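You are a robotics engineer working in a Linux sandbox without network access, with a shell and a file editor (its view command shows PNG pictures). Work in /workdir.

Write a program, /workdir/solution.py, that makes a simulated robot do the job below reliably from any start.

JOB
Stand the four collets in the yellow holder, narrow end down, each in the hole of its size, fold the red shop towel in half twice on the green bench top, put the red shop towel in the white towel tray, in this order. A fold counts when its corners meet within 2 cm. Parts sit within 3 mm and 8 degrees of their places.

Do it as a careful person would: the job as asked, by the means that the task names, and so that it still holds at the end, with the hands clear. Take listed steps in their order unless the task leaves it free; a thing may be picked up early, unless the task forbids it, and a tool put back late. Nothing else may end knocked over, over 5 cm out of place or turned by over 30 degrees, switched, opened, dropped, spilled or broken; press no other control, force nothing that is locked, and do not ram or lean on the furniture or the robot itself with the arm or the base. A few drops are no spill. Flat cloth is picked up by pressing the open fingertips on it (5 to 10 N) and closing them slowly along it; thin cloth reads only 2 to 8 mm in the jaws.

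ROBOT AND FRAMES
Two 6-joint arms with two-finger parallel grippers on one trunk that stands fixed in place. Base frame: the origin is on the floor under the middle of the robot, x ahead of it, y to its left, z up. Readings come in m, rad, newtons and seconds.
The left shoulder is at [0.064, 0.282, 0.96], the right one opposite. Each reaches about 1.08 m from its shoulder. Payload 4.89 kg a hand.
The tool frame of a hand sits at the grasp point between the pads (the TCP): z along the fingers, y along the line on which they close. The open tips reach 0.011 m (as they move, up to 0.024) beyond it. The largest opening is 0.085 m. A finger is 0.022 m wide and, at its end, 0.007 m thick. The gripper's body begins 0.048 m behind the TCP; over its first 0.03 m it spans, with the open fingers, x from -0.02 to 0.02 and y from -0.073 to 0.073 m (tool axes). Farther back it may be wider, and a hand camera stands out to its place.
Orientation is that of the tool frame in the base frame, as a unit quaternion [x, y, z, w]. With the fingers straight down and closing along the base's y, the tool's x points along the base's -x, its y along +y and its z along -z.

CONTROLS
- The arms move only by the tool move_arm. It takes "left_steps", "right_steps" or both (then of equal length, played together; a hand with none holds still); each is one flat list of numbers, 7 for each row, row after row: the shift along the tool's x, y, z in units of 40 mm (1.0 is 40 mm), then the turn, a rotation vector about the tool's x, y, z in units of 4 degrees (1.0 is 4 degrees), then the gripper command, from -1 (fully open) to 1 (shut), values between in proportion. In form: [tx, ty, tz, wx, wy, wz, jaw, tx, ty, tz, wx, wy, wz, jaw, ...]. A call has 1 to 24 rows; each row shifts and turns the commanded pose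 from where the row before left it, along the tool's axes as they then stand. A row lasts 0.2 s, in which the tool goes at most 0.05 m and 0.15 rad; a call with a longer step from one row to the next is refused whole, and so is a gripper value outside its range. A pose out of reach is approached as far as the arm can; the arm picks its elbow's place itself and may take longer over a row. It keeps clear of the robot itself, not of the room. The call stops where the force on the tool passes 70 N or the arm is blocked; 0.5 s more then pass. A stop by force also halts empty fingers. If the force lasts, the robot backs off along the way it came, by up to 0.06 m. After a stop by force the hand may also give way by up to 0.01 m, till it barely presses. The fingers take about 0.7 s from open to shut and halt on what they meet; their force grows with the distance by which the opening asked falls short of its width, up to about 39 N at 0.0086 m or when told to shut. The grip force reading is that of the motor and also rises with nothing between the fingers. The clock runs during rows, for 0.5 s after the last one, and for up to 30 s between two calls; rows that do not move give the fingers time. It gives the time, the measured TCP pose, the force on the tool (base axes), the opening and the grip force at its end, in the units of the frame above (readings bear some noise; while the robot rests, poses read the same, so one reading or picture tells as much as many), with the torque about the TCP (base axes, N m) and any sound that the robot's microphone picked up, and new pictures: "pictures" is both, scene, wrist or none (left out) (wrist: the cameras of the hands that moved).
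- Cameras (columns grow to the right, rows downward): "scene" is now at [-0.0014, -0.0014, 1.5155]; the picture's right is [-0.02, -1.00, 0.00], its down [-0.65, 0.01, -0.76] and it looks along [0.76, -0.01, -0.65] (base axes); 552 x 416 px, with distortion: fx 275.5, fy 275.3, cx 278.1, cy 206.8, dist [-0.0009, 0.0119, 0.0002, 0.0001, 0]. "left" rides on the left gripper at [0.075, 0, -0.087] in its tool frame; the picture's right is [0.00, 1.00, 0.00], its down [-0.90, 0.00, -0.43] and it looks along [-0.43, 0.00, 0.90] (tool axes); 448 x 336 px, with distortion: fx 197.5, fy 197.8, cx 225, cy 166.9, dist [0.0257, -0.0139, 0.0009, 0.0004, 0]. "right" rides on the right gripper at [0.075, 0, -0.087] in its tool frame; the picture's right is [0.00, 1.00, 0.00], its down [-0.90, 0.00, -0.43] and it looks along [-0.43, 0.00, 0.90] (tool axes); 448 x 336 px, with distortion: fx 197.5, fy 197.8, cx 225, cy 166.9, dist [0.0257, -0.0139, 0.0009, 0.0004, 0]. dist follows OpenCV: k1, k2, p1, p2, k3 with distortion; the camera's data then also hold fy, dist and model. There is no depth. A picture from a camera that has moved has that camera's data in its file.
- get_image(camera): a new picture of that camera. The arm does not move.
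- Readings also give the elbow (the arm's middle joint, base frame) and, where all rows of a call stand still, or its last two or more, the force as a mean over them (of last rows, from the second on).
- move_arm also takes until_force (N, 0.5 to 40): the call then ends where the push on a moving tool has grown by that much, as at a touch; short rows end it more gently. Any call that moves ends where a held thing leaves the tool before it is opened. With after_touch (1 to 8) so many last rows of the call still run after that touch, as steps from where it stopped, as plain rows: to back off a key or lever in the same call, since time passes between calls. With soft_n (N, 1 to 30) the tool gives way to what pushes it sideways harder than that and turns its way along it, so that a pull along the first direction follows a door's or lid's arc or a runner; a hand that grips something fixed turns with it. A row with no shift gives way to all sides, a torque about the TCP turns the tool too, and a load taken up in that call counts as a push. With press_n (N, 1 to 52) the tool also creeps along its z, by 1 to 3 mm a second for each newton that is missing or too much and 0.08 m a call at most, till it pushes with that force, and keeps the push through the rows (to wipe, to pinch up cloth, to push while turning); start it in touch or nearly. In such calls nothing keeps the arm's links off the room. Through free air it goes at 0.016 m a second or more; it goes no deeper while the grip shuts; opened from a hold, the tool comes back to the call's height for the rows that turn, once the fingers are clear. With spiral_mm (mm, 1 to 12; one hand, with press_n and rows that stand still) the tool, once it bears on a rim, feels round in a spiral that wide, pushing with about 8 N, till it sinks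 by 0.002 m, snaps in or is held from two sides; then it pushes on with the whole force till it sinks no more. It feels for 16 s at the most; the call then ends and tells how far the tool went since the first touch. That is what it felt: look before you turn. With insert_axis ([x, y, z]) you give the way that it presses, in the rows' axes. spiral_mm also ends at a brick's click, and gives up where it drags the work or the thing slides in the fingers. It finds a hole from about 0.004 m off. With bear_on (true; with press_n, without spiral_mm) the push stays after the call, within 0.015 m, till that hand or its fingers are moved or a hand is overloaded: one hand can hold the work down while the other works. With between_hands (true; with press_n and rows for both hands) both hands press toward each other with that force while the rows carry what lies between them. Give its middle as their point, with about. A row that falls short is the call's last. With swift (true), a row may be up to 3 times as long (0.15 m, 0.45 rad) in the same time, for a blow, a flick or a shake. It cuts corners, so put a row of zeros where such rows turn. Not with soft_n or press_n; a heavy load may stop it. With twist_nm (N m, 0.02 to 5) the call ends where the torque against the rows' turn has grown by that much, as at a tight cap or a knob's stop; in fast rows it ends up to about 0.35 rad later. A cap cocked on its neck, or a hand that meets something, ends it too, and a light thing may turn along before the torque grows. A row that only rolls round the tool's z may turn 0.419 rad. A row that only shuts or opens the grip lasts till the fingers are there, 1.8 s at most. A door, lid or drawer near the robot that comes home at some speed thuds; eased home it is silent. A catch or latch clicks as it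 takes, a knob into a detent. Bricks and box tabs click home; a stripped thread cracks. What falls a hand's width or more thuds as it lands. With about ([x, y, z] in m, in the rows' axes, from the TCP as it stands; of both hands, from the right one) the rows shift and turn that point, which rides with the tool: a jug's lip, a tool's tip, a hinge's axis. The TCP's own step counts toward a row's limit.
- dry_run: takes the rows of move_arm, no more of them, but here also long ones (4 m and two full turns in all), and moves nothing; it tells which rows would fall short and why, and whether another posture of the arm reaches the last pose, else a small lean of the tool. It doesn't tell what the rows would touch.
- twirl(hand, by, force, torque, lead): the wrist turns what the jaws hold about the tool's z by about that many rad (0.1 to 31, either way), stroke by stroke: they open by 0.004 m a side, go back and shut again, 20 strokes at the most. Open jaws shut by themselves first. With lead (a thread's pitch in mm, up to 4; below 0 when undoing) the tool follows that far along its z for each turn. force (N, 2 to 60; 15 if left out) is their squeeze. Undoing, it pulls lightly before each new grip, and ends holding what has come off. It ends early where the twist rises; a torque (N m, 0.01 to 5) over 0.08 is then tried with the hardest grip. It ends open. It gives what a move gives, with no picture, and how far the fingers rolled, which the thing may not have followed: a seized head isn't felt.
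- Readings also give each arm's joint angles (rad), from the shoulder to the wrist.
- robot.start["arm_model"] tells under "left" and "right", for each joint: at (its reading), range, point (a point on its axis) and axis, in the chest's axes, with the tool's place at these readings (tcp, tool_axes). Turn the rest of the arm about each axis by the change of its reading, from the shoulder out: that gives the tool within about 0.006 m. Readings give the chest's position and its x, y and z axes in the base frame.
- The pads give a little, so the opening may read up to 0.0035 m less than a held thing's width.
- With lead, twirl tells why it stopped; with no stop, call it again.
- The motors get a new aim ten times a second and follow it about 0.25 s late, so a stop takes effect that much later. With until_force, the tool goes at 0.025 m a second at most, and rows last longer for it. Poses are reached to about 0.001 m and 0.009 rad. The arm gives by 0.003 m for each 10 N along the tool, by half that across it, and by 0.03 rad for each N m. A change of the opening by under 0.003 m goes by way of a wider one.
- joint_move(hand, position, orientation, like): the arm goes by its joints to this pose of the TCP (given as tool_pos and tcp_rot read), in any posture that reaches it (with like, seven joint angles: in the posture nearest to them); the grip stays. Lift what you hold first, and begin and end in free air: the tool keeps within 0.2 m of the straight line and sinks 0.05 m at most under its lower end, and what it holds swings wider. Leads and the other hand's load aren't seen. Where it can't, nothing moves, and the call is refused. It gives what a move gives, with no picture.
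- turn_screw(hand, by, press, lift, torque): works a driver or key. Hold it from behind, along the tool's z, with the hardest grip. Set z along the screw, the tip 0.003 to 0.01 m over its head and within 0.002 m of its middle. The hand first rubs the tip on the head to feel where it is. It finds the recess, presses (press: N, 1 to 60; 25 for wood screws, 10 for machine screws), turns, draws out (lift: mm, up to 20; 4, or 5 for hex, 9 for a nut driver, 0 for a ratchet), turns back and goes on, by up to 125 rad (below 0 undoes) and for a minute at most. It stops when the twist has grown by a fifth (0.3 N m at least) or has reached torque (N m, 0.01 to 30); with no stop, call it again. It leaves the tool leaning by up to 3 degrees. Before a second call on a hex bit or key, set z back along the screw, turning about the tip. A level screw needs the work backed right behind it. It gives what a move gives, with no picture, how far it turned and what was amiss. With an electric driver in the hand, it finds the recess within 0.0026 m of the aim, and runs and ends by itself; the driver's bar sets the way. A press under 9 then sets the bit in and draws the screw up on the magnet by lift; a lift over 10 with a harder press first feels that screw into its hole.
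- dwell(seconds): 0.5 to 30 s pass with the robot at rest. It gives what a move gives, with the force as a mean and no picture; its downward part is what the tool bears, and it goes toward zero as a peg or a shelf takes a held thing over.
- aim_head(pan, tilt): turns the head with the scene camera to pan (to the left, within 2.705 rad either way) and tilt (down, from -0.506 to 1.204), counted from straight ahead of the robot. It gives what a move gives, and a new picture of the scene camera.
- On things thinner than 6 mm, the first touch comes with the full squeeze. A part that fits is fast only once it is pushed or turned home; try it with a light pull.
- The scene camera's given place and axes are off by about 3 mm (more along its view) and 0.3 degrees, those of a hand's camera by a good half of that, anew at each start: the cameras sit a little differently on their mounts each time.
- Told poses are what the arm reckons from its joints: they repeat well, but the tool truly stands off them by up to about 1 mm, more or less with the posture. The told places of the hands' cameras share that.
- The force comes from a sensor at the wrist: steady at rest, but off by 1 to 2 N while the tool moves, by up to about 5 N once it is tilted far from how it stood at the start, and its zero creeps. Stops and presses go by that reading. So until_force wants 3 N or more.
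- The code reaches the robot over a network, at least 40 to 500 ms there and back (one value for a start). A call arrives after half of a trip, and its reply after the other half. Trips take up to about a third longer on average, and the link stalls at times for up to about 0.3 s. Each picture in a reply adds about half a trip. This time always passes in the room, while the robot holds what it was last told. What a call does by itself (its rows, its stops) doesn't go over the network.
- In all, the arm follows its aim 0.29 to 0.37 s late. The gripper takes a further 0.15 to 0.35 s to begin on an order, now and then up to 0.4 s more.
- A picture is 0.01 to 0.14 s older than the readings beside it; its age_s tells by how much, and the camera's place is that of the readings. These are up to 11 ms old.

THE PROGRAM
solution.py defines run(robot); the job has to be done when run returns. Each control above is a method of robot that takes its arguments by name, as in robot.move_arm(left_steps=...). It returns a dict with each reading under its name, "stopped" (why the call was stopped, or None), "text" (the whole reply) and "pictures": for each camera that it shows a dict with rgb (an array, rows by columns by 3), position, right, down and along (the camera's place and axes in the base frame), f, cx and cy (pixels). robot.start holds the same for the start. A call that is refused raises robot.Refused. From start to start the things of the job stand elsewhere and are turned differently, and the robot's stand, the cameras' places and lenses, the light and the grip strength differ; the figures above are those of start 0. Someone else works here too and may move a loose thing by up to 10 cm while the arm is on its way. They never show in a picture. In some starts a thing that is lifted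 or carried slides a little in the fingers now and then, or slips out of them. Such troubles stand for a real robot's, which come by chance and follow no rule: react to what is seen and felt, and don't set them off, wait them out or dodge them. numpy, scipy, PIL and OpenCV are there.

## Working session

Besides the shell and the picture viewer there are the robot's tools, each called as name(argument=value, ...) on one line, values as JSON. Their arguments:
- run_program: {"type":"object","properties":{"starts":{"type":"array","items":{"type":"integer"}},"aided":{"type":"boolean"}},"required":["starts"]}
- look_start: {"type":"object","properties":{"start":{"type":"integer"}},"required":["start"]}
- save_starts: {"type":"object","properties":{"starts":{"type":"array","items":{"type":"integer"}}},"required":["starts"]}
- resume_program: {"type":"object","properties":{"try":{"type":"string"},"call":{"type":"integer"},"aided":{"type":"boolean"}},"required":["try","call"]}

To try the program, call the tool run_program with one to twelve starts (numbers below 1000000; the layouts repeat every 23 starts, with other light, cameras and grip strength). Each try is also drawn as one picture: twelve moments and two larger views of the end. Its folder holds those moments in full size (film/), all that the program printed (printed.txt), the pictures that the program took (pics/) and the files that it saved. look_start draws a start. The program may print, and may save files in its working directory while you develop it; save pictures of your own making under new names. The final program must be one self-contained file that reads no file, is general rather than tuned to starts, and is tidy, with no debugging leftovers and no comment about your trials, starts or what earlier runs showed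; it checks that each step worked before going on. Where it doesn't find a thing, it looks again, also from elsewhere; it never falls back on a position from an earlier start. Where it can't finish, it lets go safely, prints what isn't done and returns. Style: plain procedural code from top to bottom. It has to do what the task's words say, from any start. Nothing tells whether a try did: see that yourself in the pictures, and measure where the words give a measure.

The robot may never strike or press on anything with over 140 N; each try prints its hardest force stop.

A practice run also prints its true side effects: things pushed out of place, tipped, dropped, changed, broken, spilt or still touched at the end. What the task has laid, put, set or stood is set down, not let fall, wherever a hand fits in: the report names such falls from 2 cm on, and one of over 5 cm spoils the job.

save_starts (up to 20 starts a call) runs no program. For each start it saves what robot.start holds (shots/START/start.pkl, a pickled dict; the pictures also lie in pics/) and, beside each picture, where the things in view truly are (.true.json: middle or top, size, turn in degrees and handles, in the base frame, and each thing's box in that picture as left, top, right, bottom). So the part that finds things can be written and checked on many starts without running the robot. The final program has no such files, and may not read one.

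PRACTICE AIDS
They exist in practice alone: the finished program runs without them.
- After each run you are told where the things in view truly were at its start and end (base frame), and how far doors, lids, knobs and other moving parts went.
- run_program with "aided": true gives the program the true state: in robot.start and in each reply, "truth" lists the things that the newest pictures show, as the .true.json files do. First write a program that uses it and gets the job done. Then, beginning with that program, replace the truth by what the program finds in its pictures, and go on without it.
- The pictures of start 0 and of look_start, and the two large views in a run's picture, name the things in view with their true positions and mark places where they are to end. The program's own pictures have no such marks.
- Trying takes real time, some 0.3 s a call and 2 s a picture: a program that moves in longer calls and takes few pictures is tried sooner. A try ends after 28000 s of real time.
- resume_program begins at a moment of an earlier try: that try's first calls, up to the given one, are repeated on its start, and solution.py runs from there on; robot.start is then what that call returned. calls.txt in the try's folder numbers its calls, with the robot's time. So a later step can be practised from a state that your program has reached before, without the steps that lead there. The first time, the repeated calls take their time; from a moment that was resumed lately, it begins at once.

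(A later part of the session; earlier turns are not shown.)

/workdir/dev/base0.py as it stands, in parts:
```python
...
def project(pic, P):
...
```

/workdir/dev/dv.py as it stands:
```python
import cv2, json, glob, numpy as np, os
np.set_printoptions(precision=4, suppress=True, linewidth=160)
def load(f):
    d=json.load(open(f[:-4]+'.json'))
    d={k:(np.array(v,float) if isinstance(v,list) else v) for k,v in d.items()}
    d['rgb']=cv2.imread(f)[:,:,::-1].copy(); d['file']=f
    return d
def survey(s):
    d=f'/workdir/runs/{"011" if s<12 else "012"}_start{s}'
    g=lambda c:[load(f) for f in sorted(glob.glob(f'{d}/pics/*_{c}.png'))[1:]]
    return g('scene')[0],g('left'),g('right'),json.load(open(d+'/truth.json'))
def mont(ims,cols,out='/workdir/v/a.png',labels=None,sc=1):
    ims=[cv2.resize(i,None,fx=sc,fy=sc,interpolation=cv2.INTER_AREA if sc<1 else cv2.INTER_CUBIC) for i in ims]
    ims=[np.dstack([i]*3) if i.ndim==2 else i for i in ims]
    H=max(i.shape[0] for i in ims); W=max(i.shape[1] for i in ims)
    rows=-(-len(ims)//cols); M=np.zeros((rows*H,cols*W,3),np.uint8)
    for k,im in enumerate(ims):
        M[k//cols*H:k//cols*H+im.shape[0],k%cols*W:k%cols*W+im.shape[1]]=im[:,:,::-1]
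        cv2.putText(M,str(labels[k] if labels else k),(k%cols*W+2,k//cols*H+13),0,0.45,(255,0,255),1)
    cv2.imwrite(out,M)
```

View /workdir/v/a.png

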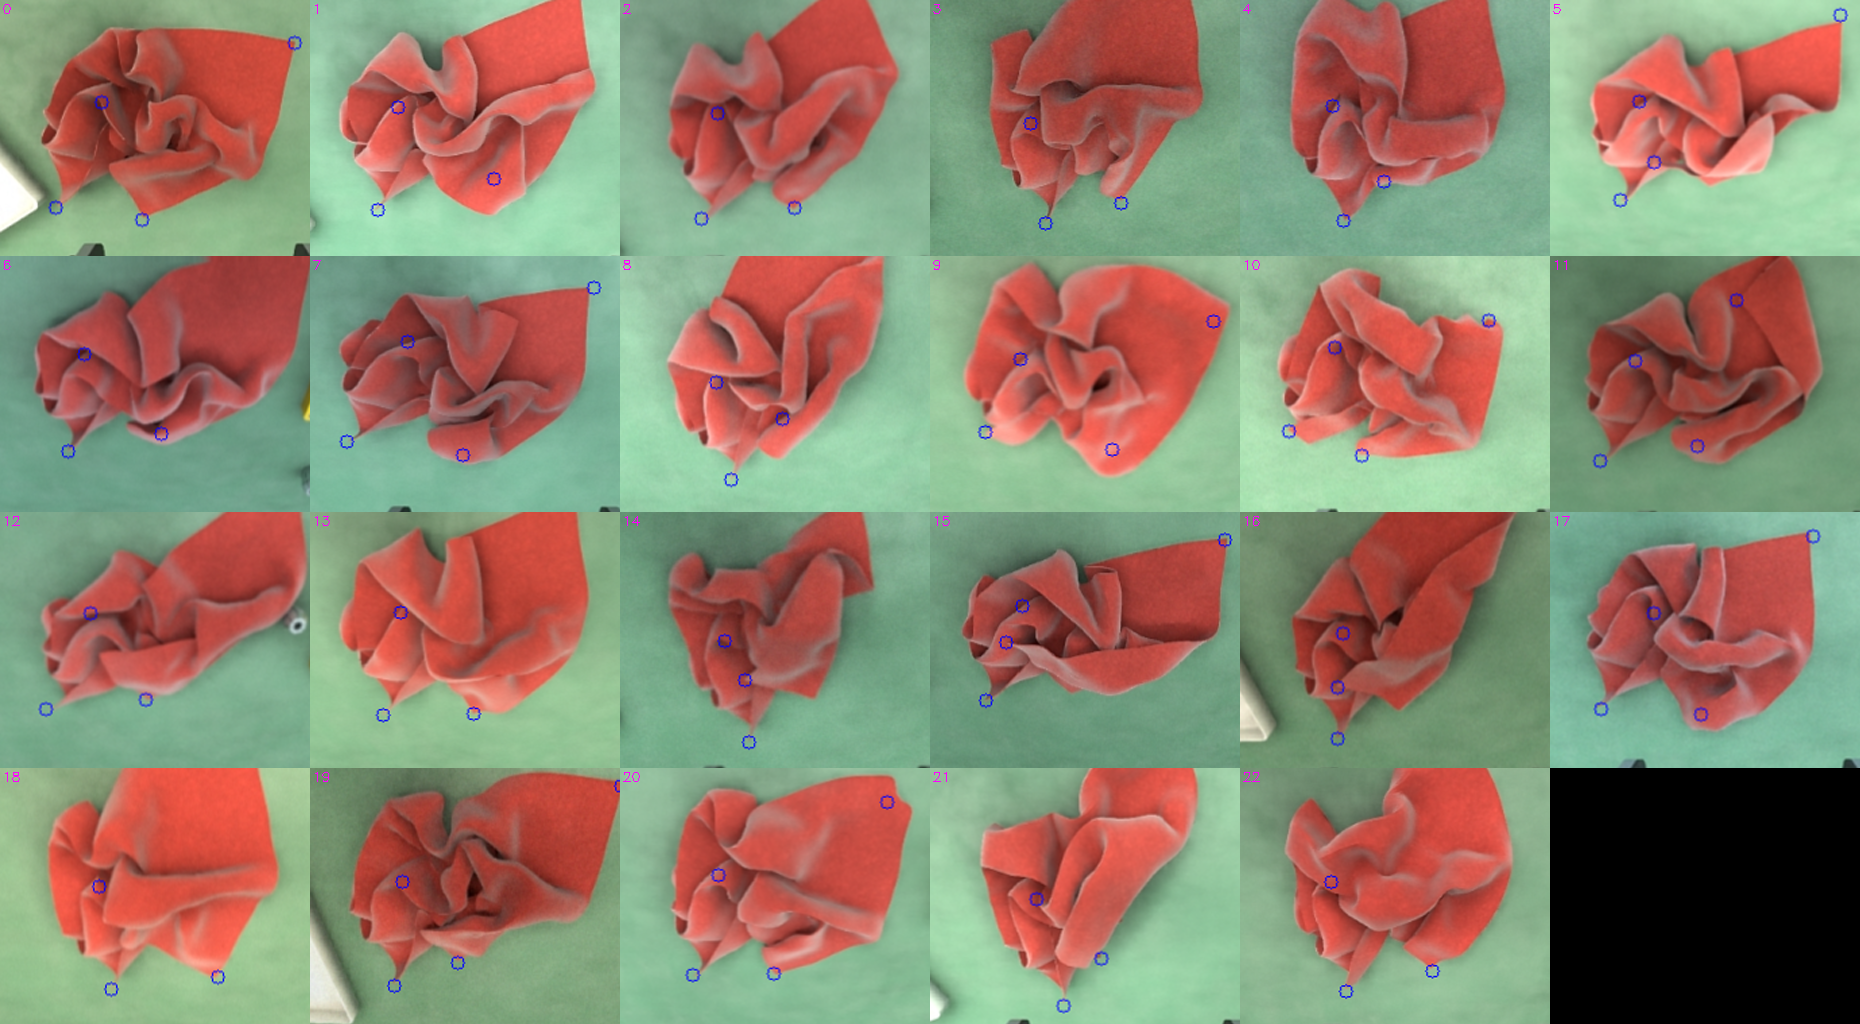

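```bash
cd /workdir && cat > dev/m_motion.py <<'EOF'
import itertools

import cv2
import numpy as np
from scipy import ndimage, optimize
from scipy.spatial.transform import Rotation

HANDS = ("left", "right")
SIDE = {"left": 1, "right": -1}
OPEN = 0.085
TIP = 0.024
UP = np.array([0.0, 0.0, 1.0])
DOWNWARD = np.diag([-1.0, 1.0, -1.0])

state = {}


# ---------------------------------------------------------------- poses
# A pose is (x, y, z, lean x, lean y, yaw): the place of the shut fingertips, the way and the
# angle by which the fingers point off the plumb line, and the hand's turn about them.

def unit(v):
    return np.asarray(v, float) / max(np.linalg.norm(v), 1e-9)


def heading(angle):
    return np.array([np.cos(angle), np.sin(angle)])


def bearing(v):
    return float(np.arctan2(v[1], v[0]))


def wrap(angle):
    return (angle + np.pi) % (2 * np.pi) - np.pi


def across(v):
    return np.array([-v[1], v[0]])


def pose(xy, z, lean=(0.0, 0.0), yaw=0.0):
    return np.array([xy[0], xy[1], z, lean[0], lean[1], yaw], float)


def shifted(q, by):
    return q + np.r_[by, np.zeros(6 - len(by))]


def axes(q):
    turn = Rotation.from_rotvec([q[4], -q[3], 0]) * Rotation.from_rotvec([0, 0, q[5]])
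    return turn.as_matrix() @ DOWNWARD


def pose_from(tip, rot):
    lean = unit(rot[:2, 2]) * np.arccos(np.clip(-rot[2, 2], -1, 1))
    spin = Rotation.from_rotvec([-lean[1], lean[0], 0]).as_matrix() @ rot @ DOWNWARD
    return pose(tip, tip[2], lean, bearing(spin[:, 0]))


def where(hand):
    rot = Rotation.from_quat(state["reading"][hand + "_tcp_rot"]).as_matrix()
    return pose_from(np.array(state["reading"][hand + "_tool_pos"]) + TIP * rot[:, 2], rot)


def opening(hand):
    return state["reading"][hand + "_grip_width"]


def force(hand):
    return np.array(state["reading"][hand + "_wrist_force"])


def tip_shortfall(width):
    """How far the open fingertips stay behind the place of the shut ones."""
    return float(np.interp(width, [0, 0.02, 0.04, 0.06, OPEN], [0, 0.0004, 0.002, 0.0055, 0.013]))


def arm_joints(hand, q):
    """Middles of the wrist joints and of the elbow, and the reach that is left over."""
    along = axes(q)[:, 2]
    base = np.array([0.06, 0.42 * SIDE[hand], 0.96])
    wrist = q[:3] - (0.242 + TIP) * along
    out = (wrist - base)[:2]
    ahead = heading(bearing(out) + SIDE[hand] * np.arcsin(min(1, 0.134 / np.linalg.norm(out))))
    normal = np.r_[across(ahead), 0]
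    knuckle = wrist - 0.1 * unit(np.cross(along, normal))
    cuff = knuckle + SIDE[hand] * 0.134 * normal
    span = np.linalg.norm(cuff - base)
    way = (cuff - base) / span
    foot = min(0.425, (0.425 ** 2 - 0.392 ** 2 + span ** 2) / (2 * span))
    elbow = base + foot * way + np.sqrt(0.425 ** 2 - foot ** 2) * np.cross(way, normal)
    return wrist, knuckle, cuff, elbow, 0.817 - span


def reaches(hand, q, margin=0.012):
    return arm_joints(hand, q)[4] > margin


def arm_balls(hand, q):
    """Balls (x, y, z, radius) that cover the hand, its camera and the forearm."""
    rot = axes(q)
    wrist, knuckle, cuff, elbow, _ = arm_joints(hand, q)
    own = np.array([[0, 0, -0.02, 0.025], [0, 0.035, -0.08, 0.035], [0, -0.035, -0.08, 0.035],
                    [0.075, 0, -0.115, 0.035], [0, 0, -0.14, 0.048], [0, 0, -0.2, 0.048],
                    [0, 0, -0.28, 0.055]])
    balls = [np.r_[q[:3] + rot @ b[:3], b[3]] for b in own]
    for a, b, count in ((wrist, knuckle, 2), (knuckle, cuff, 2), (cuff, elbow, 6)):
        balls += [np.r_[a + (b - a) * (k + 1) / count, 0.055] for k in range(count)]
    return np.array(balls)


def gap_between(poses):
    a, b = (arm_balls(hand, poses[hand]) for hand in HANDS)
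    return np.min(np.linalg.norm(a[:, None, :3] - b[None, :, :3], axis=2) - a[:, None, 3] - b[None, :, 3])


def outward(hand, xy):
    return unit(np.asarray(xy[:2]) - [0.06, 0.3 * SIDE[hand]])


def within_reach(hand, q):
    """The pose with its fingers leant away from the shoulder as far as the reach demands."""
    for extra in np.arange(0, 1.25, 0.05):
        leant = shifted(q, np.r_[0, 0, 0, extra * outward(hand, q)])
        if reaches(hand, leant):
            break
    return leant


# ---------------------------------------------------------------- moving

def rows_between(poses, widths):
    rows = []
    for a, b, width in zip(poses, poses[1:], widths):
        ra, rb = axes(a), axes(b)
        shift = ra.T @ ((b[:3] - TIP * rb[:, 2]) - (a[:3] - TIP * ra[:, 2]))
        turn = Rotation.from_matrix(ra.T @ rb).as_rotvec()
        rows += [*(shift / 0.04), *(turn / np.radians(4)), np.clip(1 - 2 * width / OPEN, -1, 1)]
    return [float(value) for value in rows]


def play(tracks, widths, **options):
    """Runs each hand through its poses, one a row; returns why it stopped, or None."""
    count = len(next(iter(tracks.values())))
    size = int(np.ceil(count / np.ceil(count / 24)))
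    last = {hand: where(hand) for hand in tracks}
    for first in range(0, count, size):
        steps = {}
        for hand, track in tracks.items():
            part, jaws = track[first:first + size], widths[hand][first:first + size]
            steps[hand + "_steps"] = rows_between([last[hand], *part], jaws)
            last[hand], state["jaws"][hand] = part[-1], jaws[-1]
        state["reading"] = state["robot"].move_arm(**steps, **options)
        if state["reading"]["stopped"]:
            break
    return state["reading"]["stopped"]


def travel(stations, step=0.045, turn=0.13, width=None, rest=0, **options):
    """Takes the hands named in the stations through them together, on straight lines."""
    last = {hand: where(hand) for hand in stations[0]}
    tracks = {hand: [] for hand in last}
    for station in stations:
        count = 1
        for hand, q in station.items():
            far = np.linalg.norm((q - last[hand])[:3])
            angle = np.linalg.norm((q - last[hand])[3:5]) + abs(q[5] - last[hand][5])
            count = max(count, int(np.ceil(max(far / step, angle / turn, (far + TIP * angle) / 0.048))))
        for hand, q in station.items():
            tracks[hand] += list(np.linspace(last[hand], q, count + 1)[1:])
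            last[hand] = q
    tracks = {hand: track + track[-1:] * rest for hand, track in tracks.items()}
    widths = {hand: [state["jaws"][hand] if width is None else width] * len(tracks[hand]) for hand in tracks}
    return play(tracks, widths, **options)


def go(hand, *poses, **options):
    return travel([{hand: q} for q in poses], **options)


def set_jaws(hands, width, rest=1):
    return travel([{hand: where(hand) for hand in hands}], width=width, rest=rest)


def dwell(seconds):
    state["reading"] = state["robot"].dwell(seconds=seconds)


def picture(camera):
    return state["robot"].get_image(camera=camera)["pictures"][camera]

EOF
cat > dev/dbg.py <<'EOF'

import time, json
np.set_printoptions(precision=3, suppress=True, linewidth=160)
def begin(robot):
    state.update(robot=robot, reading=robot.start, bench=0.74)
    if "left_tool_pos" not in robot.start: dwell(0.5)
    state["jaws"] = {h: (opening(h) if opening(h) > 0.012 else 0) for h in HANDS}
def truth(cam="scene"):
    T = state.setdefault("T", {x["name"]: x for x in state["robot"].start.get("truth", [])})
    if cam:
        T.update({x["name"]: x for x in state["robot"].get_image(camera=cam).get("truth", [])})
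    return T
def corners(cam="scene", tag=""):
    t = truth(cam)["red shop towel"]
    print(" towel", tag, t["own_corners"], "top", t["top_z"], "open", t["lies_open"], "w", opening("left"), opening("right"), "t", state["reading"]["time"], {k: v for k, v in t.items() if k not in ("name","centre","corners","top_z","own_corners","lies_open","box")} or "")
    return np.array(t["own_corners"])
EOF
cat > dev/t1.py <<'EOF'
def other(hand): return "left" if hand=="right" else "right"
def pinch_pose(hand, xy, inward, mate=None):
    best=None
    for flip, twist, lean in itertools.product((1,-1), np.radians([0,10,-10,20,-20,30,-30]), np.radians([0,10,-10,20,-20,30,-30,40,-40])):
        yaw = wrap(bearing(inward)+flip*np.pi/2+twist)
        q = pose(xy, state["bench"]+0.011*abs(np.sin(lean)), lean*heading(yaw), yaw)
        if abs(yaw)>2.6 or not reaches(hand, shifted(q,0.05*UP)): continue
        if mate is not None and gap_between({hand:q, other(hand):mate})<0.02: continue
        cost = abs(twist)*1.5+abs(lean)+0.1*abs(yaw+SIDE[hand]*1.0)
        if best is None or cost<best[0]: best=cost,q
    return best and best[1]
def pinch(hand, q, w0=0.05, press=7):
    low = shifted(q, axes(q)[:,2]*tip_shortfall(w0)*UP)
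    go(hand, shifted(low,0.07*UP), shifted(low,0.012*UP), width=w0)
    go(hand, shifted(low,-0.01*UP), step=0.002, until_force=4)
    here=where(hand)
    ws=[w0]*2+list(np.linspace(w0,0,7)[1:])+[0]*3
    play({hand:[here]*len(ws)},{hand:ws},press_n=press, insert_axis=[float(v) for v in axes(here).T@-UP], pictures="wrist")
    print("pinch",hand,q,where(hand)[:3],force(hand),opening(hand),state["reading"][hand+"_grip_force"])
    return opening(hand)>0.0005
def pair(mid, z, span, fwd, inw=0.5, yaws=None, ang=0.0):
    out={}
    for h in HANDS:
        s=SIDE[h]; yaw=(yaws or {}).get(h,-s*np.pi/2)
        rot=Rotation.from_rotvec([0,0,ang]).as_matrix()@Rotation.from_rotvec([0,-fwd,0]).as_matrix()@axes(pose((0,0),0,(0,-s*inw),yaw))
        out[h]=within_reach(h,pose_from(np.r_[np.array(mid)+s*span/2*across(heading(ang)),z],rot))
    return out
def stretch(mid,z,fwd,spans):
    f0=None
    for span in spans:
        travel([pair(mid,z,span,fwd)],step=0.03,rest=3)
        f=force("right")[1]-force("left")[1]
        f0=f if f0 is None else f0
        print("  span",round(span,3),round(f-f0,1),opening("left"),opening("right"))
        if f-f0>3: break
    return span
EOF
cat > dev/e8.py <<'EOF'
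def run(robot):
    begin(robot); B=0.74
    C = corners(None); T=truth(None)
    cen = np.array(T["red shop towel"]["centre"])
    yh = T["green bench top"]["top"][1]+0.3
    y0 = yh-0.22
    go("right", pose((0.55,-0.5),1.0))
    d = unit((cen - C[3])[:2])
    if not pinch("left", pinch_pose("left", C[3][:2]+0.022*d, d)): return
    q=where("left")
    top=within_reach("left",pose((0.70,y0-0.08),B+0.52))
    go("left", shifted(q,0.06*UP), within_reach("left",pose(cen,B+0.3)), top, step=0.03, rest=5)
    corners()
    go("left", within_reach("left",pose((0.70,y0-0.08),B+0.45)), within_reach("left",pose((0.92,y0+0.08),B+0.22)), step=0.02)
    go("right", pose((0.70,y0-0.1),B+0.15,(0,0),0.8))
    C=corners("right")
    d = unit((C[3]-C[1])[:2])
    if not pinch("right", pinch_pose("right", C[1][:2]+0.018*d, d, where("left"))): return
    go("right", shifted(where("right"),0.06*UP), step=0.02)
    mid=(0.68,yh-0.33)
    travel([pair((0.75,mid[1]),B+0.34,0.36,0.2)],step=0.03)
    span=stretch(mid,B+0.34,0.2,np.arange(0.38,0.52,0.012))-0.012
    corners()
    travel([pair((0.64,mid[1]),B+0.24,span,0.2), pair((0.90,mid[1]),B+0.05,span,0.2)],step=0.02)
    corners()
    q=where("left"); q[2]=B+0.015
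    go("left",q,step=0.015); set_jaws(["left"],0.04)
    go("left",shifted(q,0.08*UP), within_reach("left",pose((0.76,mid[1]+0.05),B+0.2,(0,0),-0.7)))
    C=corners("left")
    d=unit(unit(C[1]-C[0])[:2]+unit(C[3]-C[0])[:2])
    q=pinch_pose("left", C[0][:2]+0.018*d, d, where("right"))
    if q is None or not pinch("left", q): return
    go("left", shifted(where("left"),0.06*UP), step=0.02)
    travel([pair((0.8,y0),B+0.25,0.19,0.3),pair((0.85,y0),B+0.45,0.19,0.6)],step=0.03)
    span=stretch((0.9,y0),B+0.45,0.7,np.arange(0.2,0.3,0.01))-0.012
    travel([pair((1.06,y0),B+0.43,span,0.9)],step=0.02,rest=5)
    corners()
    travel([pair((1.06,y0),B+0.37,span,0.9),pair((0.70,y0),B+0.04,span,0.6),pair((0.66,y0),B+0.015,span,0.6)],step=0.018)
    corners()
    set_jaws(HANDS,0.02)
    travel([pair((0.62,y0),B+0.04,span+0.04,0.6),pair((0.6,y0),B+0.15,span+0.1,0.3)],step=0.02)
    travel([{"left":pose((0.55,0.5),1.0),"right":within_reach("right",pose((0.8,y0+0.04),B+0.27,(0,0),1.57))}],width=OPEN)
    corners("right")
EOF
cat dev/m_motion.py dev/dbg.py dev/t1.py dev/e8.py > solution.py
```

```text
(no output)
```

run_program(starts=[13,15,17], aided=true)

```text
start 13: the program ran to its end; ended at 75 s after 25 calls; force stops 0; side effects: shop towel is still touched; picture: runs/013_start13/film.png
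truly, at the start (base frame, m): large collet middle [0.932, 0.243, 0.763], turned -145.0 degrees; medium collet middle [0.801, 0.274, 0.76], turned -90.0 degrees; small collet middle [0.796, 0.355, 0.757], turned -126.0 degrees; tiny collet middle [0.711, 0.323, 0.756], turned 5.0 degrees; red shop towel middle [0.952, -0.097, 0.758], its own corners [[0.932, -0.147, 0.741], [1.036, -0.187, 0.776], [1.064, -0.088, 0.741], [0.845, 0.009, 0.741]], 31% lying open; green bench top top [0.97, -0.1, 0.74], turned -90.0 degrees; white towel tray top [0.819, -0.473, 0.744], turned -117.0 degrees
truly, at the end (base frame, m): large collet middle [0.932, 0.243, 0.763], turned -145.0 degrees; red shop towel middle [0.873, -0.165, 0.752], its own corners [[0.904, -0.318, 0.741], [0.895, -0.299, 0.769], [0.69, -0.061, 0.741], [0.944, 0.046, 0.759]], 54% lying open; green bench top top [0.97, -0.1, 0.74], turned -90.0 degrees; white towel tray top [0.819, -0.473, 0.744], turned -117.0 degrees; white towel tray middle [0.819, -0.473, 0.755], turned -117.0 degrees
 towel  [[0.932, -0.147, 0.741], [1.036, -0.187, 0.776], [1.064, -0.088, 0.741], [0.845, 0.009, 0.741]] top 0.81 open 0.31 w 0.0851 0.0851 t 0.0 
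pinch left [ 0.861 -0.006  0.74  -0.    -0.    -2.351] [ 0.862 -0.007  0.742] [0.3 0.1 6.5] 0.0023 16.3
 towel  [[0.675, -0.11, 0.913], [0.766, -0.099, 0.795], [0.692, -0.16, 0.998], [0.696, -0.099, 1.263]] top 1.276 open 0.16 w 0.0023 0.0851 t 25.4 
 towel  [[0.783, -0.055, 0.742], [0.759, -0.077, 0.741], [0.828, -0.028, 0.759], [0.916, 0.06, 0.967]] top 0.981 open 0.32 w 0.0023 0.0851 t 35.5 
pinch right [ 0.773 -0.065  0.74  -0.     0.     2.288] [ 0.773 -0.065  0.742] [ 0.8 -0.3  7.3] 0.0029 26.0
  span 0.38 0.0 0.0023 0.0029
  span 0.392 2.0 0.0023 0.0029
  span 0.404 3.3 0.0023 0.0029
 towel  [[0.756, -0.243, 0.906], [0.674, -0.305, 1.061], [0.647, -0.059, 0.869], [0.678, 0.077, 1.086]] top 1.105 open 0.29 w 0.0023 0.0029 t 59.9 
 towel  [[0.904, -0.308, 0.741], [0.891, -0.299, 0.77], [0.694, -0.047, 0.741], [0.899, 0.072, 0.796]] top 0.815 open 0.49 w 0.0023 0.0029 t 66.1 
 towel  [[0.904, -0.318, 0.741], [0.895, -0.299, 0.769], [0.69, -0.061, 0.741], [0.944, 0.046, 0.759]] top 0.812 open 0.54 w 0.0403 0.0029 t 74.1

start 15: the program ran to its end; ended at 93 s after 32 calls; force stops 0; side effects: shop towel is still touched; picture: runs/013_start15/film.png
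truly, at the start (base frame, m): large collet middle [0.915, 0.491, 0.763], turned -46.0 degrees; medium collet middle [0.908, 0.383, 0.76], turned -51.0 degrees; small collet middle [0.717, 0.488, 0.757], turned 31.0 degrees; tiny collet middle [0.848, 0.375, 0.756], turned -143.0 degrees; red shop towel middle [0.906, 0.046, 0.759], its own corners [[0.88, 0.0, 0.741], [0.973, -0.063, 0.776], [0.894, -0.008, 0.783], [0.828, 0.183, 0.741]], 24% lying open; green bench top top [0.97, 0.0, 0.74], turned -90.0 degrees; white towel tray top [0.817, -0.246, 0.744], turned -100.0 degrees
truly, at the end (base frame, m): large collet middle [0.915, 0.491, 0.763], turned -46.0 degrees; medium collet middle [0.908, 0.383, 0.76], turned -51.0 degrees; red shop towel middle [0.87, -0.058, 0.754], its own corners [[0.707, -0.112, 0.742], [0.894, -0.25, 0.78], [0.741, 0.019, 0.741], [0.957, 0.165, 0.741]], 47% lying open; green bench top top [0.97, 0.0, 0.74], turned -90.0 degrees; white towel tray top [0.831, -0.269, 0.744], turned -105.0 degrees; white towel tray middle [0.831, -0.269, 0.755], turned -105.0 degrees
 towel  [[0.88, 0.0, 0.741], [0.973, -0.063, 0.776], [0.894, -0.008, 0.783], [0.828, 0.183, 0.741]] top 0.805 open 0.24 w 0.0851 0.0851 t 0.0 
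pinch left [0.839 0.164 0.74  0.    0.    0.518] [0.84  0.164 0.742] [0.2 0.2 5.9] 0.0026 36.0
 towel  [[0.659, -0.002, 0.886], [0.782, -0.027, 0.803], [0.725, 0.0, 1.039], [0.701, 0.0, 1.259]] top 1.286 open 0.12 w 0.0026 0.0851 t 24.8 
 towel  [[0.731, 0.063, 0.745], [0.782, -0.018, 0.742], [0.879, 0.11, 0.75], [0.918, 0.158, 0.96]] top 0.985 open 0.27 w 0.0026 0.0851 t 34.0 
pinch right [ 0.793 -0.004  0.74  -0.     0.     2.484] [ 0.793 -0.003  0.742] [ 0.9 -0.3  5.8] 0.0026 41.1
  span 0.38 0.0 0.0026 0.0019
  span 0.392 -0.2 0.0026 0.0019
  span 0.404 0.9 0.0026 0.0019
  span 0.416 1.8 0.0026 0.0019
  span 0.428 1.8 0.0026 0.0019
  span 0.44 2.1 0.0026 0.0019
  span 0.452 3.9 0.0026 0.0019
 towel  [[0.658, -0.121, 0.901], [0.676, -0.256, 1.072], [0.643, 0.0, 0.979], [0.68, 0.196, 1.082]] top 1.113 open 0.28 w 0.0026 0.0019 t 61.9 
 towel  [[0.704, -0.097, 0.759], [0.895, -0.251, 0.782], [0.742, 0.036, 0.741], [0.899, 0.191, 0.791]] top 0.822 open 0.46 w 0.0026 0.0019 t 67.4 
 towel  [[0.706, -0.104, 0.759], [0.895, -0.251, 0.782], [0.742, 0.018, 0.741], [0.956, 0.167, 0.741]] top 0.809 open 0.49 w 0.0403 0.0019 t 74.0 
pinch left [ 0.724 -0.102  0.74   0.    -0.    -1.487] [ 0.725 -0.102  0.743] [ 1.7 -0.7  5.8] 0.0 33.9

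start 17: the program ran to its end; ended at 87 s after 29 calls; force stops 0; side effects: shop towel is still touched; picture: runs/013_start17/film.png
truly, at the start (base frame, m): large collet middle [0.753, 0.214, 0.763], turned 171.0 degrees; medium collet middle [0.768, 0.426, 0.76], turned 85.0 degrees; small collet middle [0.858, 0.199, 0.757], turned 27.0 degrees; tiny collet middle [0.953, 0.193, 0.756], turned -96.0 degrees; red shop towel middle [0.836, -0.11, 0.758], its own corners [[0.812, -0.151, 0.741], [0.906, -0.213, 0.776], [0.931, -0.112, 0.741], [0.747, 0.008, 0.741]], 30% lying open; green bench top top [0.97, -0.15, 0.74], turned -90.0 degrees; white towel tray top [0.771, -0.506, 0.744], turned -90.0 degrees
truly, at the end (base frame, m): medium collet middle [0.768, 0.426, 0.76], turned 85.0 degrees; red shop towel middle [0.858, -0.211, 0.752], its own corners [[0.771, -0.262, 0.767], [0.884, -0.368, 0.766], [0.686, -0.118, 0.741], [0.936, -0.007, 0.761]], 54% lying open; white towel tray top [0.771, -0.506, 0.744], turned -90.0 degrees; white towel tray middle [0.771, -0.506, 0.755], turned -90.0 degrees
 towel  [[0.812, -0.151, 0.741], [0.906, -0.213, 0.776], [0.931, -0.112, 0.741], [0.747, 0.008, 0.741]] top 0.812 open 0.3 w 0.0853 0.0853 t 0.0 
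pinch left [ 0.76  -0.01   0.74  -0.    -0.    -2.495] [ 0.761 -0.011  0.741] [1.  0.3 8. ] 0.002 42.9
 towel  [[0.689, -0.177, 0.918], [0.778, -0.138, 0.799], [0.705, -0.17, 0.994], [0.7, -0.148, 1.264]] top 1.277 open 0.16 w 0.002 0.0853 t 24.7 
 towel  [[0.781, -0.136, 0.753], [0.782, -0.119, 0.741], [0.873, -0.046, 0.743], [0.918, 0.01, 0.968]] top 0.982 open 0.31 w 0.002 0.0853 t 33.4 
pinch right [ 0.795 -0.107  0.74  -0.     0.     2.33 ] [ 0.795 -0.107  0.742] [ 0.  -0.1  5.3] 0.002 38.7
  span 0.38 0.0 0.002 0.002
  span 0.392 1.0 0.002 0.002
  span 0.404 2.6 0.002 0.002
  span 0.416 4.1 0.002 0.002
 towel  [[0.744, -0.28, 0.89], [0.678, -0.37, 1.066], [0.643, -0.101, 0.872], [0.679, 0.033, 1.086]] top 1.103 open 0.3 w 0.002 0.002 t 57.3 
 towel  [[0.768, -0.263, 0.751], [0.89, -0.369, 0.767], [0.698, -0.09, 0.741], [0.899, 0.027, 0.796]] top 0.816 open 0.51 w 0.002 0.002 t 63.4 
 towel  [[0.766, -0.268, 0.749], [0.889, -0.369, 0.766], [0.691, -0.105, 0.741], [0.94, 0.004, 0.761]] top 0.816 open 0.55 w 0.04 0.002 t 70.8 
pinch left [ 0.784 -0.265  0.745  0.083 -0.517 -1.411] [ 0.785 -0.265  0.747] [-0.3 -0.4  7.1] 0.0 15.6
```

```bash
cd /workdir; cat > dev/show.py <<'EOF'
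import sys; sys.path.insert(0,'/workdir/dev')
from dv import *
from base0 import project
# show.py cols scale rundir[:first[:last]] ...
ims=[];lab=[]
for a in sys.argv[3:]:
    a=a.split(':'); fs=sorted(glob.glob(f'/workdir/runs/{a[0]}/pics/*.png'))
    lo=int(a[1]) if len(a)>1 else 1; hi=int(a[2]) if len(a)>2 else 10**6
    fs.sort(key=lambda f:int(os.path.basename(f).split('_')[0]))
    for f in fs:
        n=int(os.path.basename(f).split('_')[0])
        if not lo<=n<=hi: continue
        p=load(f); im=p['rgb']
        if 'scene' in f:
            c=project(p,[0.82,-0.08,0.9]); im=cv2.resize(cv2.getRectSubPix(im,(280,210),(float(c[0]),float(c[1]))),(448,336),interpolation=cv2.INTER_CUBIC)
        ims.append(im); lab.append(a[0].split('start')[-1]+' '+os.path.basename(f)[:-4])
mont(ims,int(sys.argv[1]),labels=lab,sc=float(sys.argv[2])); print(len(ims))
EOF
python3 dev/show.py 6 0.65 013_start13 013_start15 013_start17
```

```text
23
```

View /workdir/v/a.png

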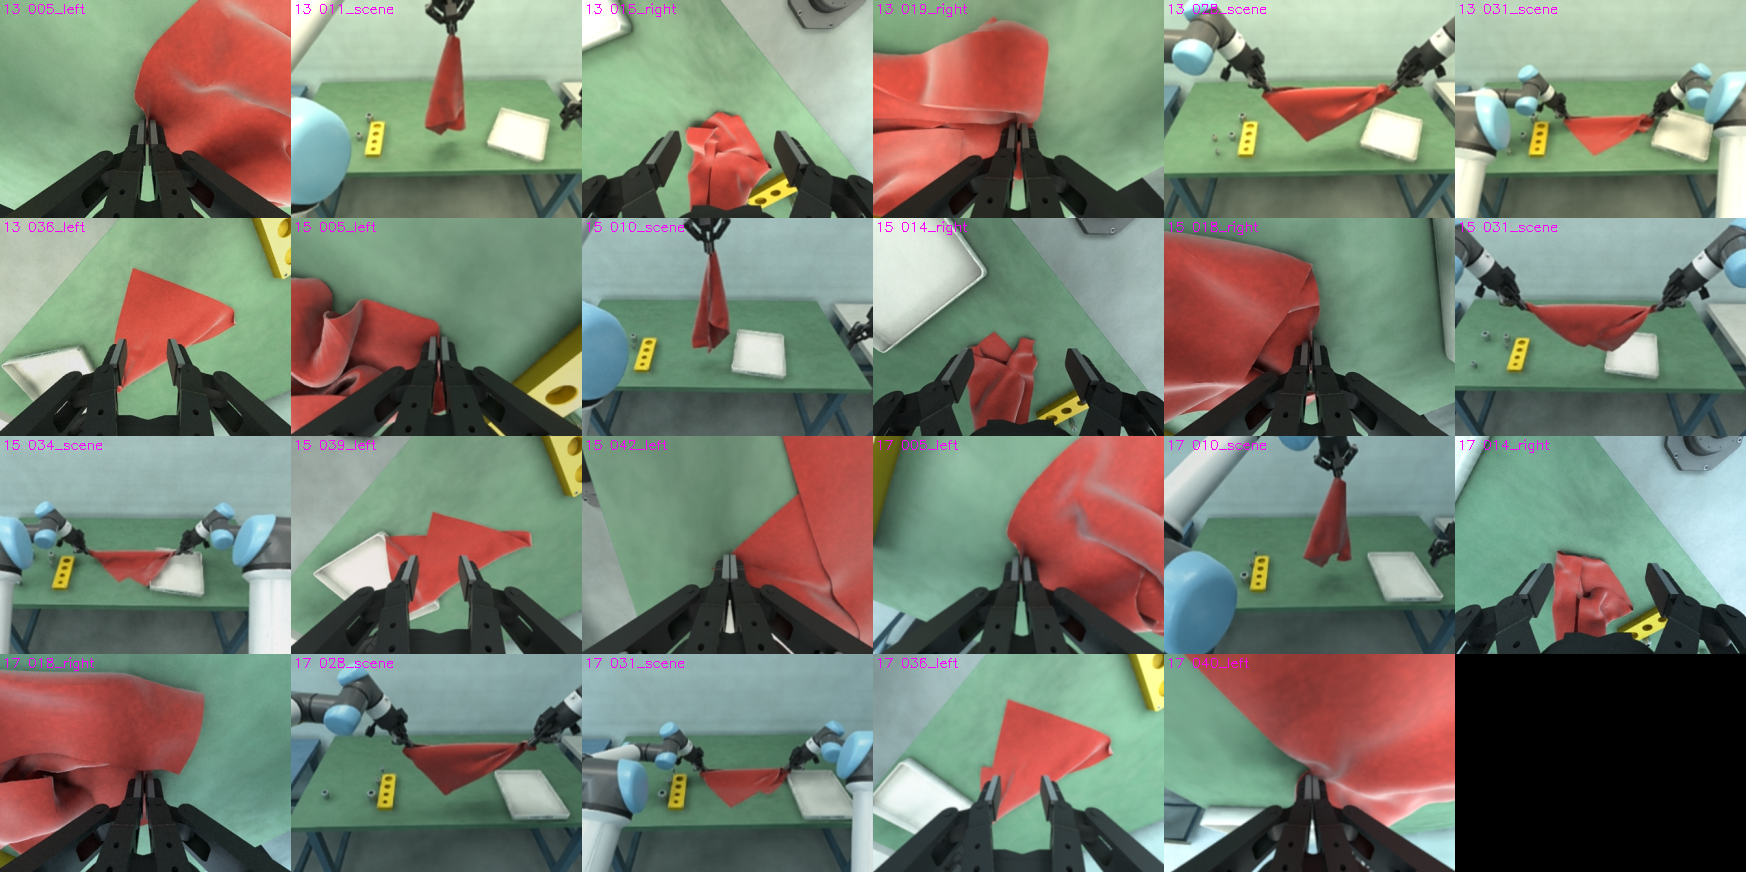

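```bash
cd /workdir && sed -n 14,25p runs/013_start13/calls.txt | tr '\n' ';'; cat > dev/e9.py <<'EOF'
def run(robot):
    begin(robot); B=0.74
    yh=0.2; y0=yh-0.22
    mid=(0.68,yh-0.33); span=0.39
    end=pair((0.92,yh-0.27),B+0.05,span,0.2,ang=0.3)
    travel([pair((0.64,yh-0.27),B+0.24,span,0.2), end],step=0.02)
    q=where("right"); q[2]=B+0.015
    go("right",q,step=0.015); set_jaws(["right"],0.04)
    go("right",shifted(q,0.08*UP), within_reach("right",pose((0.76,y0),B+0.2,(0,0),0.7)))
    C=corners("right")
    d=unit(unit(C[1]-C[2])[:2]+unit(C[3]-C[2])[:2])
    q=pinch_pose("right", C[2][:2]+0.018*d, d, where("left"))
    if q is None or not pinch("right", q): return
    go("right", shifted(where("right"),0.06*UP), step=0.02)
    travel([pair((0.8,y0),B+0.25,0.19,0.3),pair((0.85,y0),B+0.45,0.19,0.6)],step=0.03)
    span=stretch((0.9,y0),B+0.45,0.7,np.arange(0.2,0.3,0.012))-0.012
    travel([pair((1.06,y0),B+0.43,span,0.9)],step=0.02,rest=5)
    corners()
    travel([pair((1.06,y0),B+0.37,span,0.9),pair((0.70,y0),B+0.04,span,0.6),pair((0.66,y0),B+0.015,span,0.6)],step=0.018)
    corners()
    set_jaws(HANDS,0.02)
    travel([pair((0.62,y0),B+0.04,span+0.04,0.6),pair((0.6,y0),B+0.15,span+0.1,0.3)],step=0.02)
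    travel([{"left":pose((0.55,0.5),1.0),"right":within_reach("right",pose((0.8,y0+0.04),B+0.27,(0,0),1.57))}],width=OPEN)
    corners("right")
EOF
cat dev/m_motion.py dev/dbg.py dev/t1.py dev/e9.py > solution.py
```

```text
14 50.0 s move_arm;15 54.1 s move_arm;16 56.3 s move_arm;17 58.1 s move_arm;18 59.9 s move_arm;19 60.4 s get_image;20 66.1 s move_arm;21 66.4 s get_image;22 68.2 s move_arm;23 70.2 s move_arm;24 74.1 s move_arm;25 74.4 s get_image;
```

resume_program(try="runs/013_start13", call=18, aided=true)

```text
start 13: the program ran to its end; ended at 122 s after 23 calls; force stops 0; side effects: none; picture: runs/014_start13/film.png
truly, at the start (base frame, m): large collet middle [0.932, 0.243, 0.763], turned -145.0 degrees; medium collet middle [0.801, 0.274, 0.76], turned -90.0 degrees; small collet middle [0.796, 0.355, 0.757], turned -126.0 degrees; tiny collet middle [0.711, 0.323, 0.756], turned 5.0 degrees; red shop towel middle [0.952, -0.097, 0.758], its own corners [[0.932, -0.147, 0.741], [1.036, -0.187, 0.776], [1.064, -0.088, 0.741], [0.845, 0.009, 0.741]], 31% lying open; green bench top top [0.97, -0.1, 0.74], turned -90.0 degrees; white towel tray top [0.819, -0.473, 0.744], turned -117.0 degrees
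truly, at the end (base frame, m): large collet middle [0.932, 0.243, 0.763], turned -145.0 degrees; medium collet middle [0.801, 0.274, 0.76], turned -90.0 degrees; small collet middle [0.796, 0.355, 0.757], turned -126.0 degrees; tiny collet middle [0.711, 0.323, 0.756], turned 5.0 degrees; red shop towel middle [0.831, -0.005, 0.744], its own corners [[1.018, 0.032, 0.743], [0.96, -0.084, 0.743], [0.65, -0.149, 0.752], [0.651, 0.082, 0.753]], 75% lying open; green bench top top [0.97, -0.1, 0.74], turned -90.0 degrees
 towel  [[0.945, -0.235, 0.741], [0.97, -0.218, 0.744], [0.692, -0.045, 0.741], [0.858, 0.122, 0.796]] top 0.809 open 0.52 w 0.0023 0.0396 t 75.5 
pinch right [ 0.71  -0.043  0.74  -0.     0.     1.676] [ 0.711 -0.043  0.741] [ 1.5 -0.2  6.4] 0.002 25.0
  span 0.2 0.0 0.0023 0.0016
  span 0.212 0.8 0.0023 0.0016
  span 0.224 4.7 0.0023 0.0016
 towel  [[1.059, 0.014, 0.812], [1.062, -0.119, 0.786], [1.061, -0.127, 1.171], [1.055, 0.091, 1.172]] top 1.184 open 0.11 w 0.0023 0.0016 t 101.8 
 towel  [[1.017, 0.032, 0.743], [0.96, -0.084, 0.742], [0.661, -0.124, 0.754], [0.656, 0.09, 0.76]] top 0.773 open 0.72 w 0.0023 0.0016 t 111.5 
 towel  [[1.018, 0.032, 0.743], [0.96, -0.084, 0.743], [0.65, -0.149, 0.752], [0.651, 0.082, 0.753]] top 0.779 open 0.75 w 0.0851 0.0851 t 121.5
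```

```bash
cd /workdir; python3 dev/show.py 3 0.9 $(ls runs | tail -1)
```

```text
5
```

View /workdir/v/a.png

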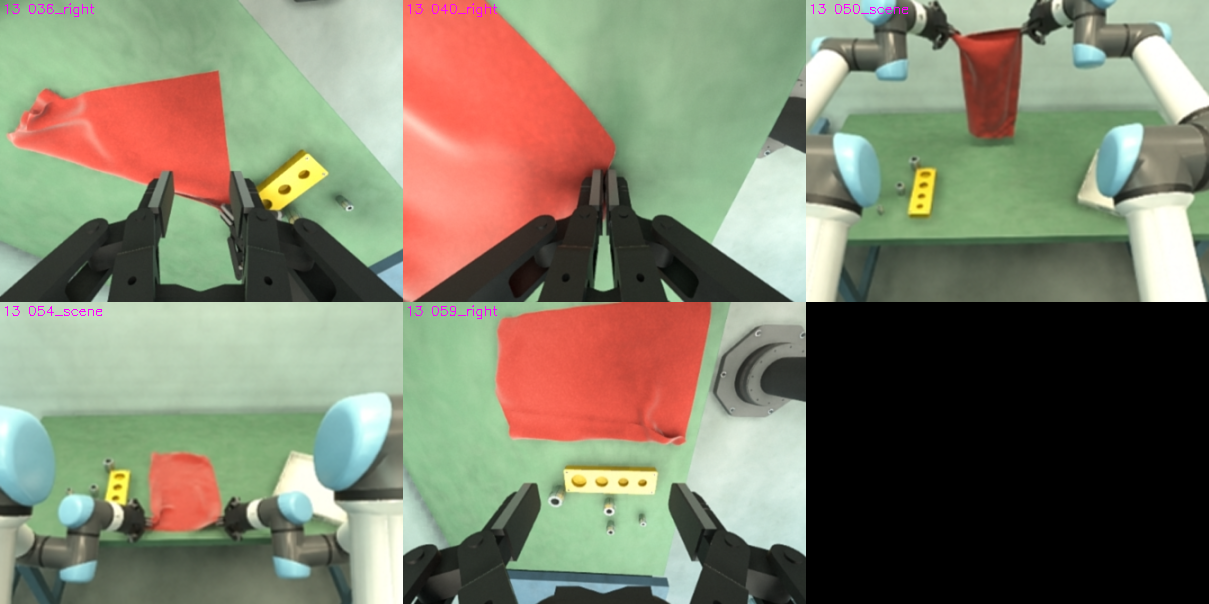

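```bash
cd /workdir && cat runs/014_start13/calls.txt | tail -n +17| tr '\n' ';'; cat > dev/e9.py <<'EOF'
def run(robot):
    begin(robot); B=0.74
    yh=0.2; y0=yh-0.22; span=0.212
    travel([pair((0.75,y0),B+0.47,span,0.0,0.75)],step=0.03,rest=3)
    corners()
    base=pair((0.75,y0),B+0.47,span,0.0,0.75)
    for amp in ([0.06,0,0],[0,0,0.1]):
        offs=[np.array(amp)*k for k in (1,0,1,0,1,0,0,0,0,0,0,0)]
        play({h:[shifted(base[h],o) for o in offs] for h in HANDS},{h:[0]*len(offs) for h in HANDS},swift=True)
        corners()
    travel([pair((0.56,y0),B+0.45,span,0.0,0.75),pair((0.56,y0),B+0.12,span,0.0,0.75)],step=0.03)
    corners()
    travel([pair((0.8,y0),B+0.08,span,0.0,0.75),pair((1.02,y0),B+0.08,span,0.0,0.75)],step=0.02)
    corners()
EOF
cat dev/m_motion.py dev/dbg.py dev/t1.py dev/e9.py > solution.py
```

```text
17 58.1 s move_arm;18 59.9 s move_arm;19 63.9 s move_arm;20 67.5 s move_arm;21 69.2 s move_arm;22 71.2 s move_arm;23 75.5 s move_arm;24 75.8 s get_image;25 79.1 s move_arm;26 81.7 s move_arm;27 86.5 s move_arm;28 88.2 s move_arm;29 92.2 s move_arm;30 94.4 s move_arm;31 96.2 s move_arm;32 98.0 s move_arm;33 101.8 s move_arm;34 102.1 s get_image;35 106.9 s move_arm;36 111.5 s move_arm;37 111.9 s get_image;38 114.0 s move_arm;39 116.9 s move_arm;40 121.5 s move_arm;41 121.9 s get_image;
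```

resume_program(try="runs/014_start13", call=33, aided=true)

```text
start 13: the program ran to its end; ended at 127 s after 10 calls; force stops 0; side effects: shop towel is still touched; picture: runs/015_start13/film.png
truly, at the start (base frame, m): large collet middle [0.932, 0.243, 0.763], turned -145.0 degrees; medium collet middle [0.801, 0.274, 0.76], turned -90.0 degrees; small collet middle [0.796, 0.355, 0.757], turned -126.0 degrees; tiny collet middle [0.711, 0.323, 0.756], turned 5.0 degrees; red shop towel middle [0.952, -0.097, 0.758], its own corners [[0.932, -0.147, 0.741], [1.036, -0.187, 0.776], [1.064, -0.088, 0.741], [0.845, 0.009, 0.741]], 31% lying open; green bench top top [0.97, -0.1, 0.74], turned -90.0 degrees; white towel tray top [0.819, -0.473, 0.744], turned -117.0 degrees
truly, at the end (base frame, m): large collet middle [0.932, 0.243, 0.763], turned -145.0 degrees; medium collet middle [0.801, 0.274, 0.76], turned -90.0 degrees; small collet middle [0.796, 0.355, 0.757], turned -126.0 degrees; tiny collet middle [0.711, 0.323, 0.756], turned 5.0 degrees; red shop towel middle [0.875, 0.002, 0.76], its own corners [[0.704, 0.09, 0.741], [0.661, -0.097, 0.752], [1.021, -0.126, 0.821], [1.018, 0.093, 0.823]], 69% lying open; green bench top top [0.97, -0.1, 0.74], turned -90.0 degrees; white towel tray top [0.819, -0.473, 0.744], turned -117.0 degrees; white towel tray middle [0.819, -0.473, 0.755], turned -117.0 degrees
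 towel  [[0.731, 0.018, 0.858], [0.733, -0.121, 0.832], [0.75, -0.124, 1.209], [0.75, 0.092, 1.214]] top 1.234 open 0.09 w 0.0023 0.0016 t 105.6 
 towel  [[0.745, 0.02, 0.857], [0.747, -0.12, 0.83], [0.751, -0.125, 1.21], [0.749, 0.092, 1.215]] top 1.234 open 0.09 w 0.0023 0.0016 t 109.6 
 towel  [[0.75, 0.02, 0.857], [0.748, -0.12, 0.831], [0.75, -0.125, 1.21], [0.749, 0.092, 1.215]] top 1.235 open 0.1 w 0.0023 0.0016 t 114.4 
 towel  [[0.557, 0.02, 0.506], [0.556, -0.117, 0.48], [0.56, -0.123, 0.86], [0.559, 0.092, 0.865]] top 0.885 open 0.1 w 0.0023 0.0016 t 119.5 
 towel  [[0.704, 0.09, 0.741], [0.661, -0.097, 0.752], [1.021, -0.126, 0.821], [1.018, 0.093, 0.823]] top 0.845 open 0.69 w 0.0023 0.0016 t 126.0
```

```bash
cd /workdir; python3 dev/show.py 3 1.2 $(ls runs | tail -1)
```

```text
5
```

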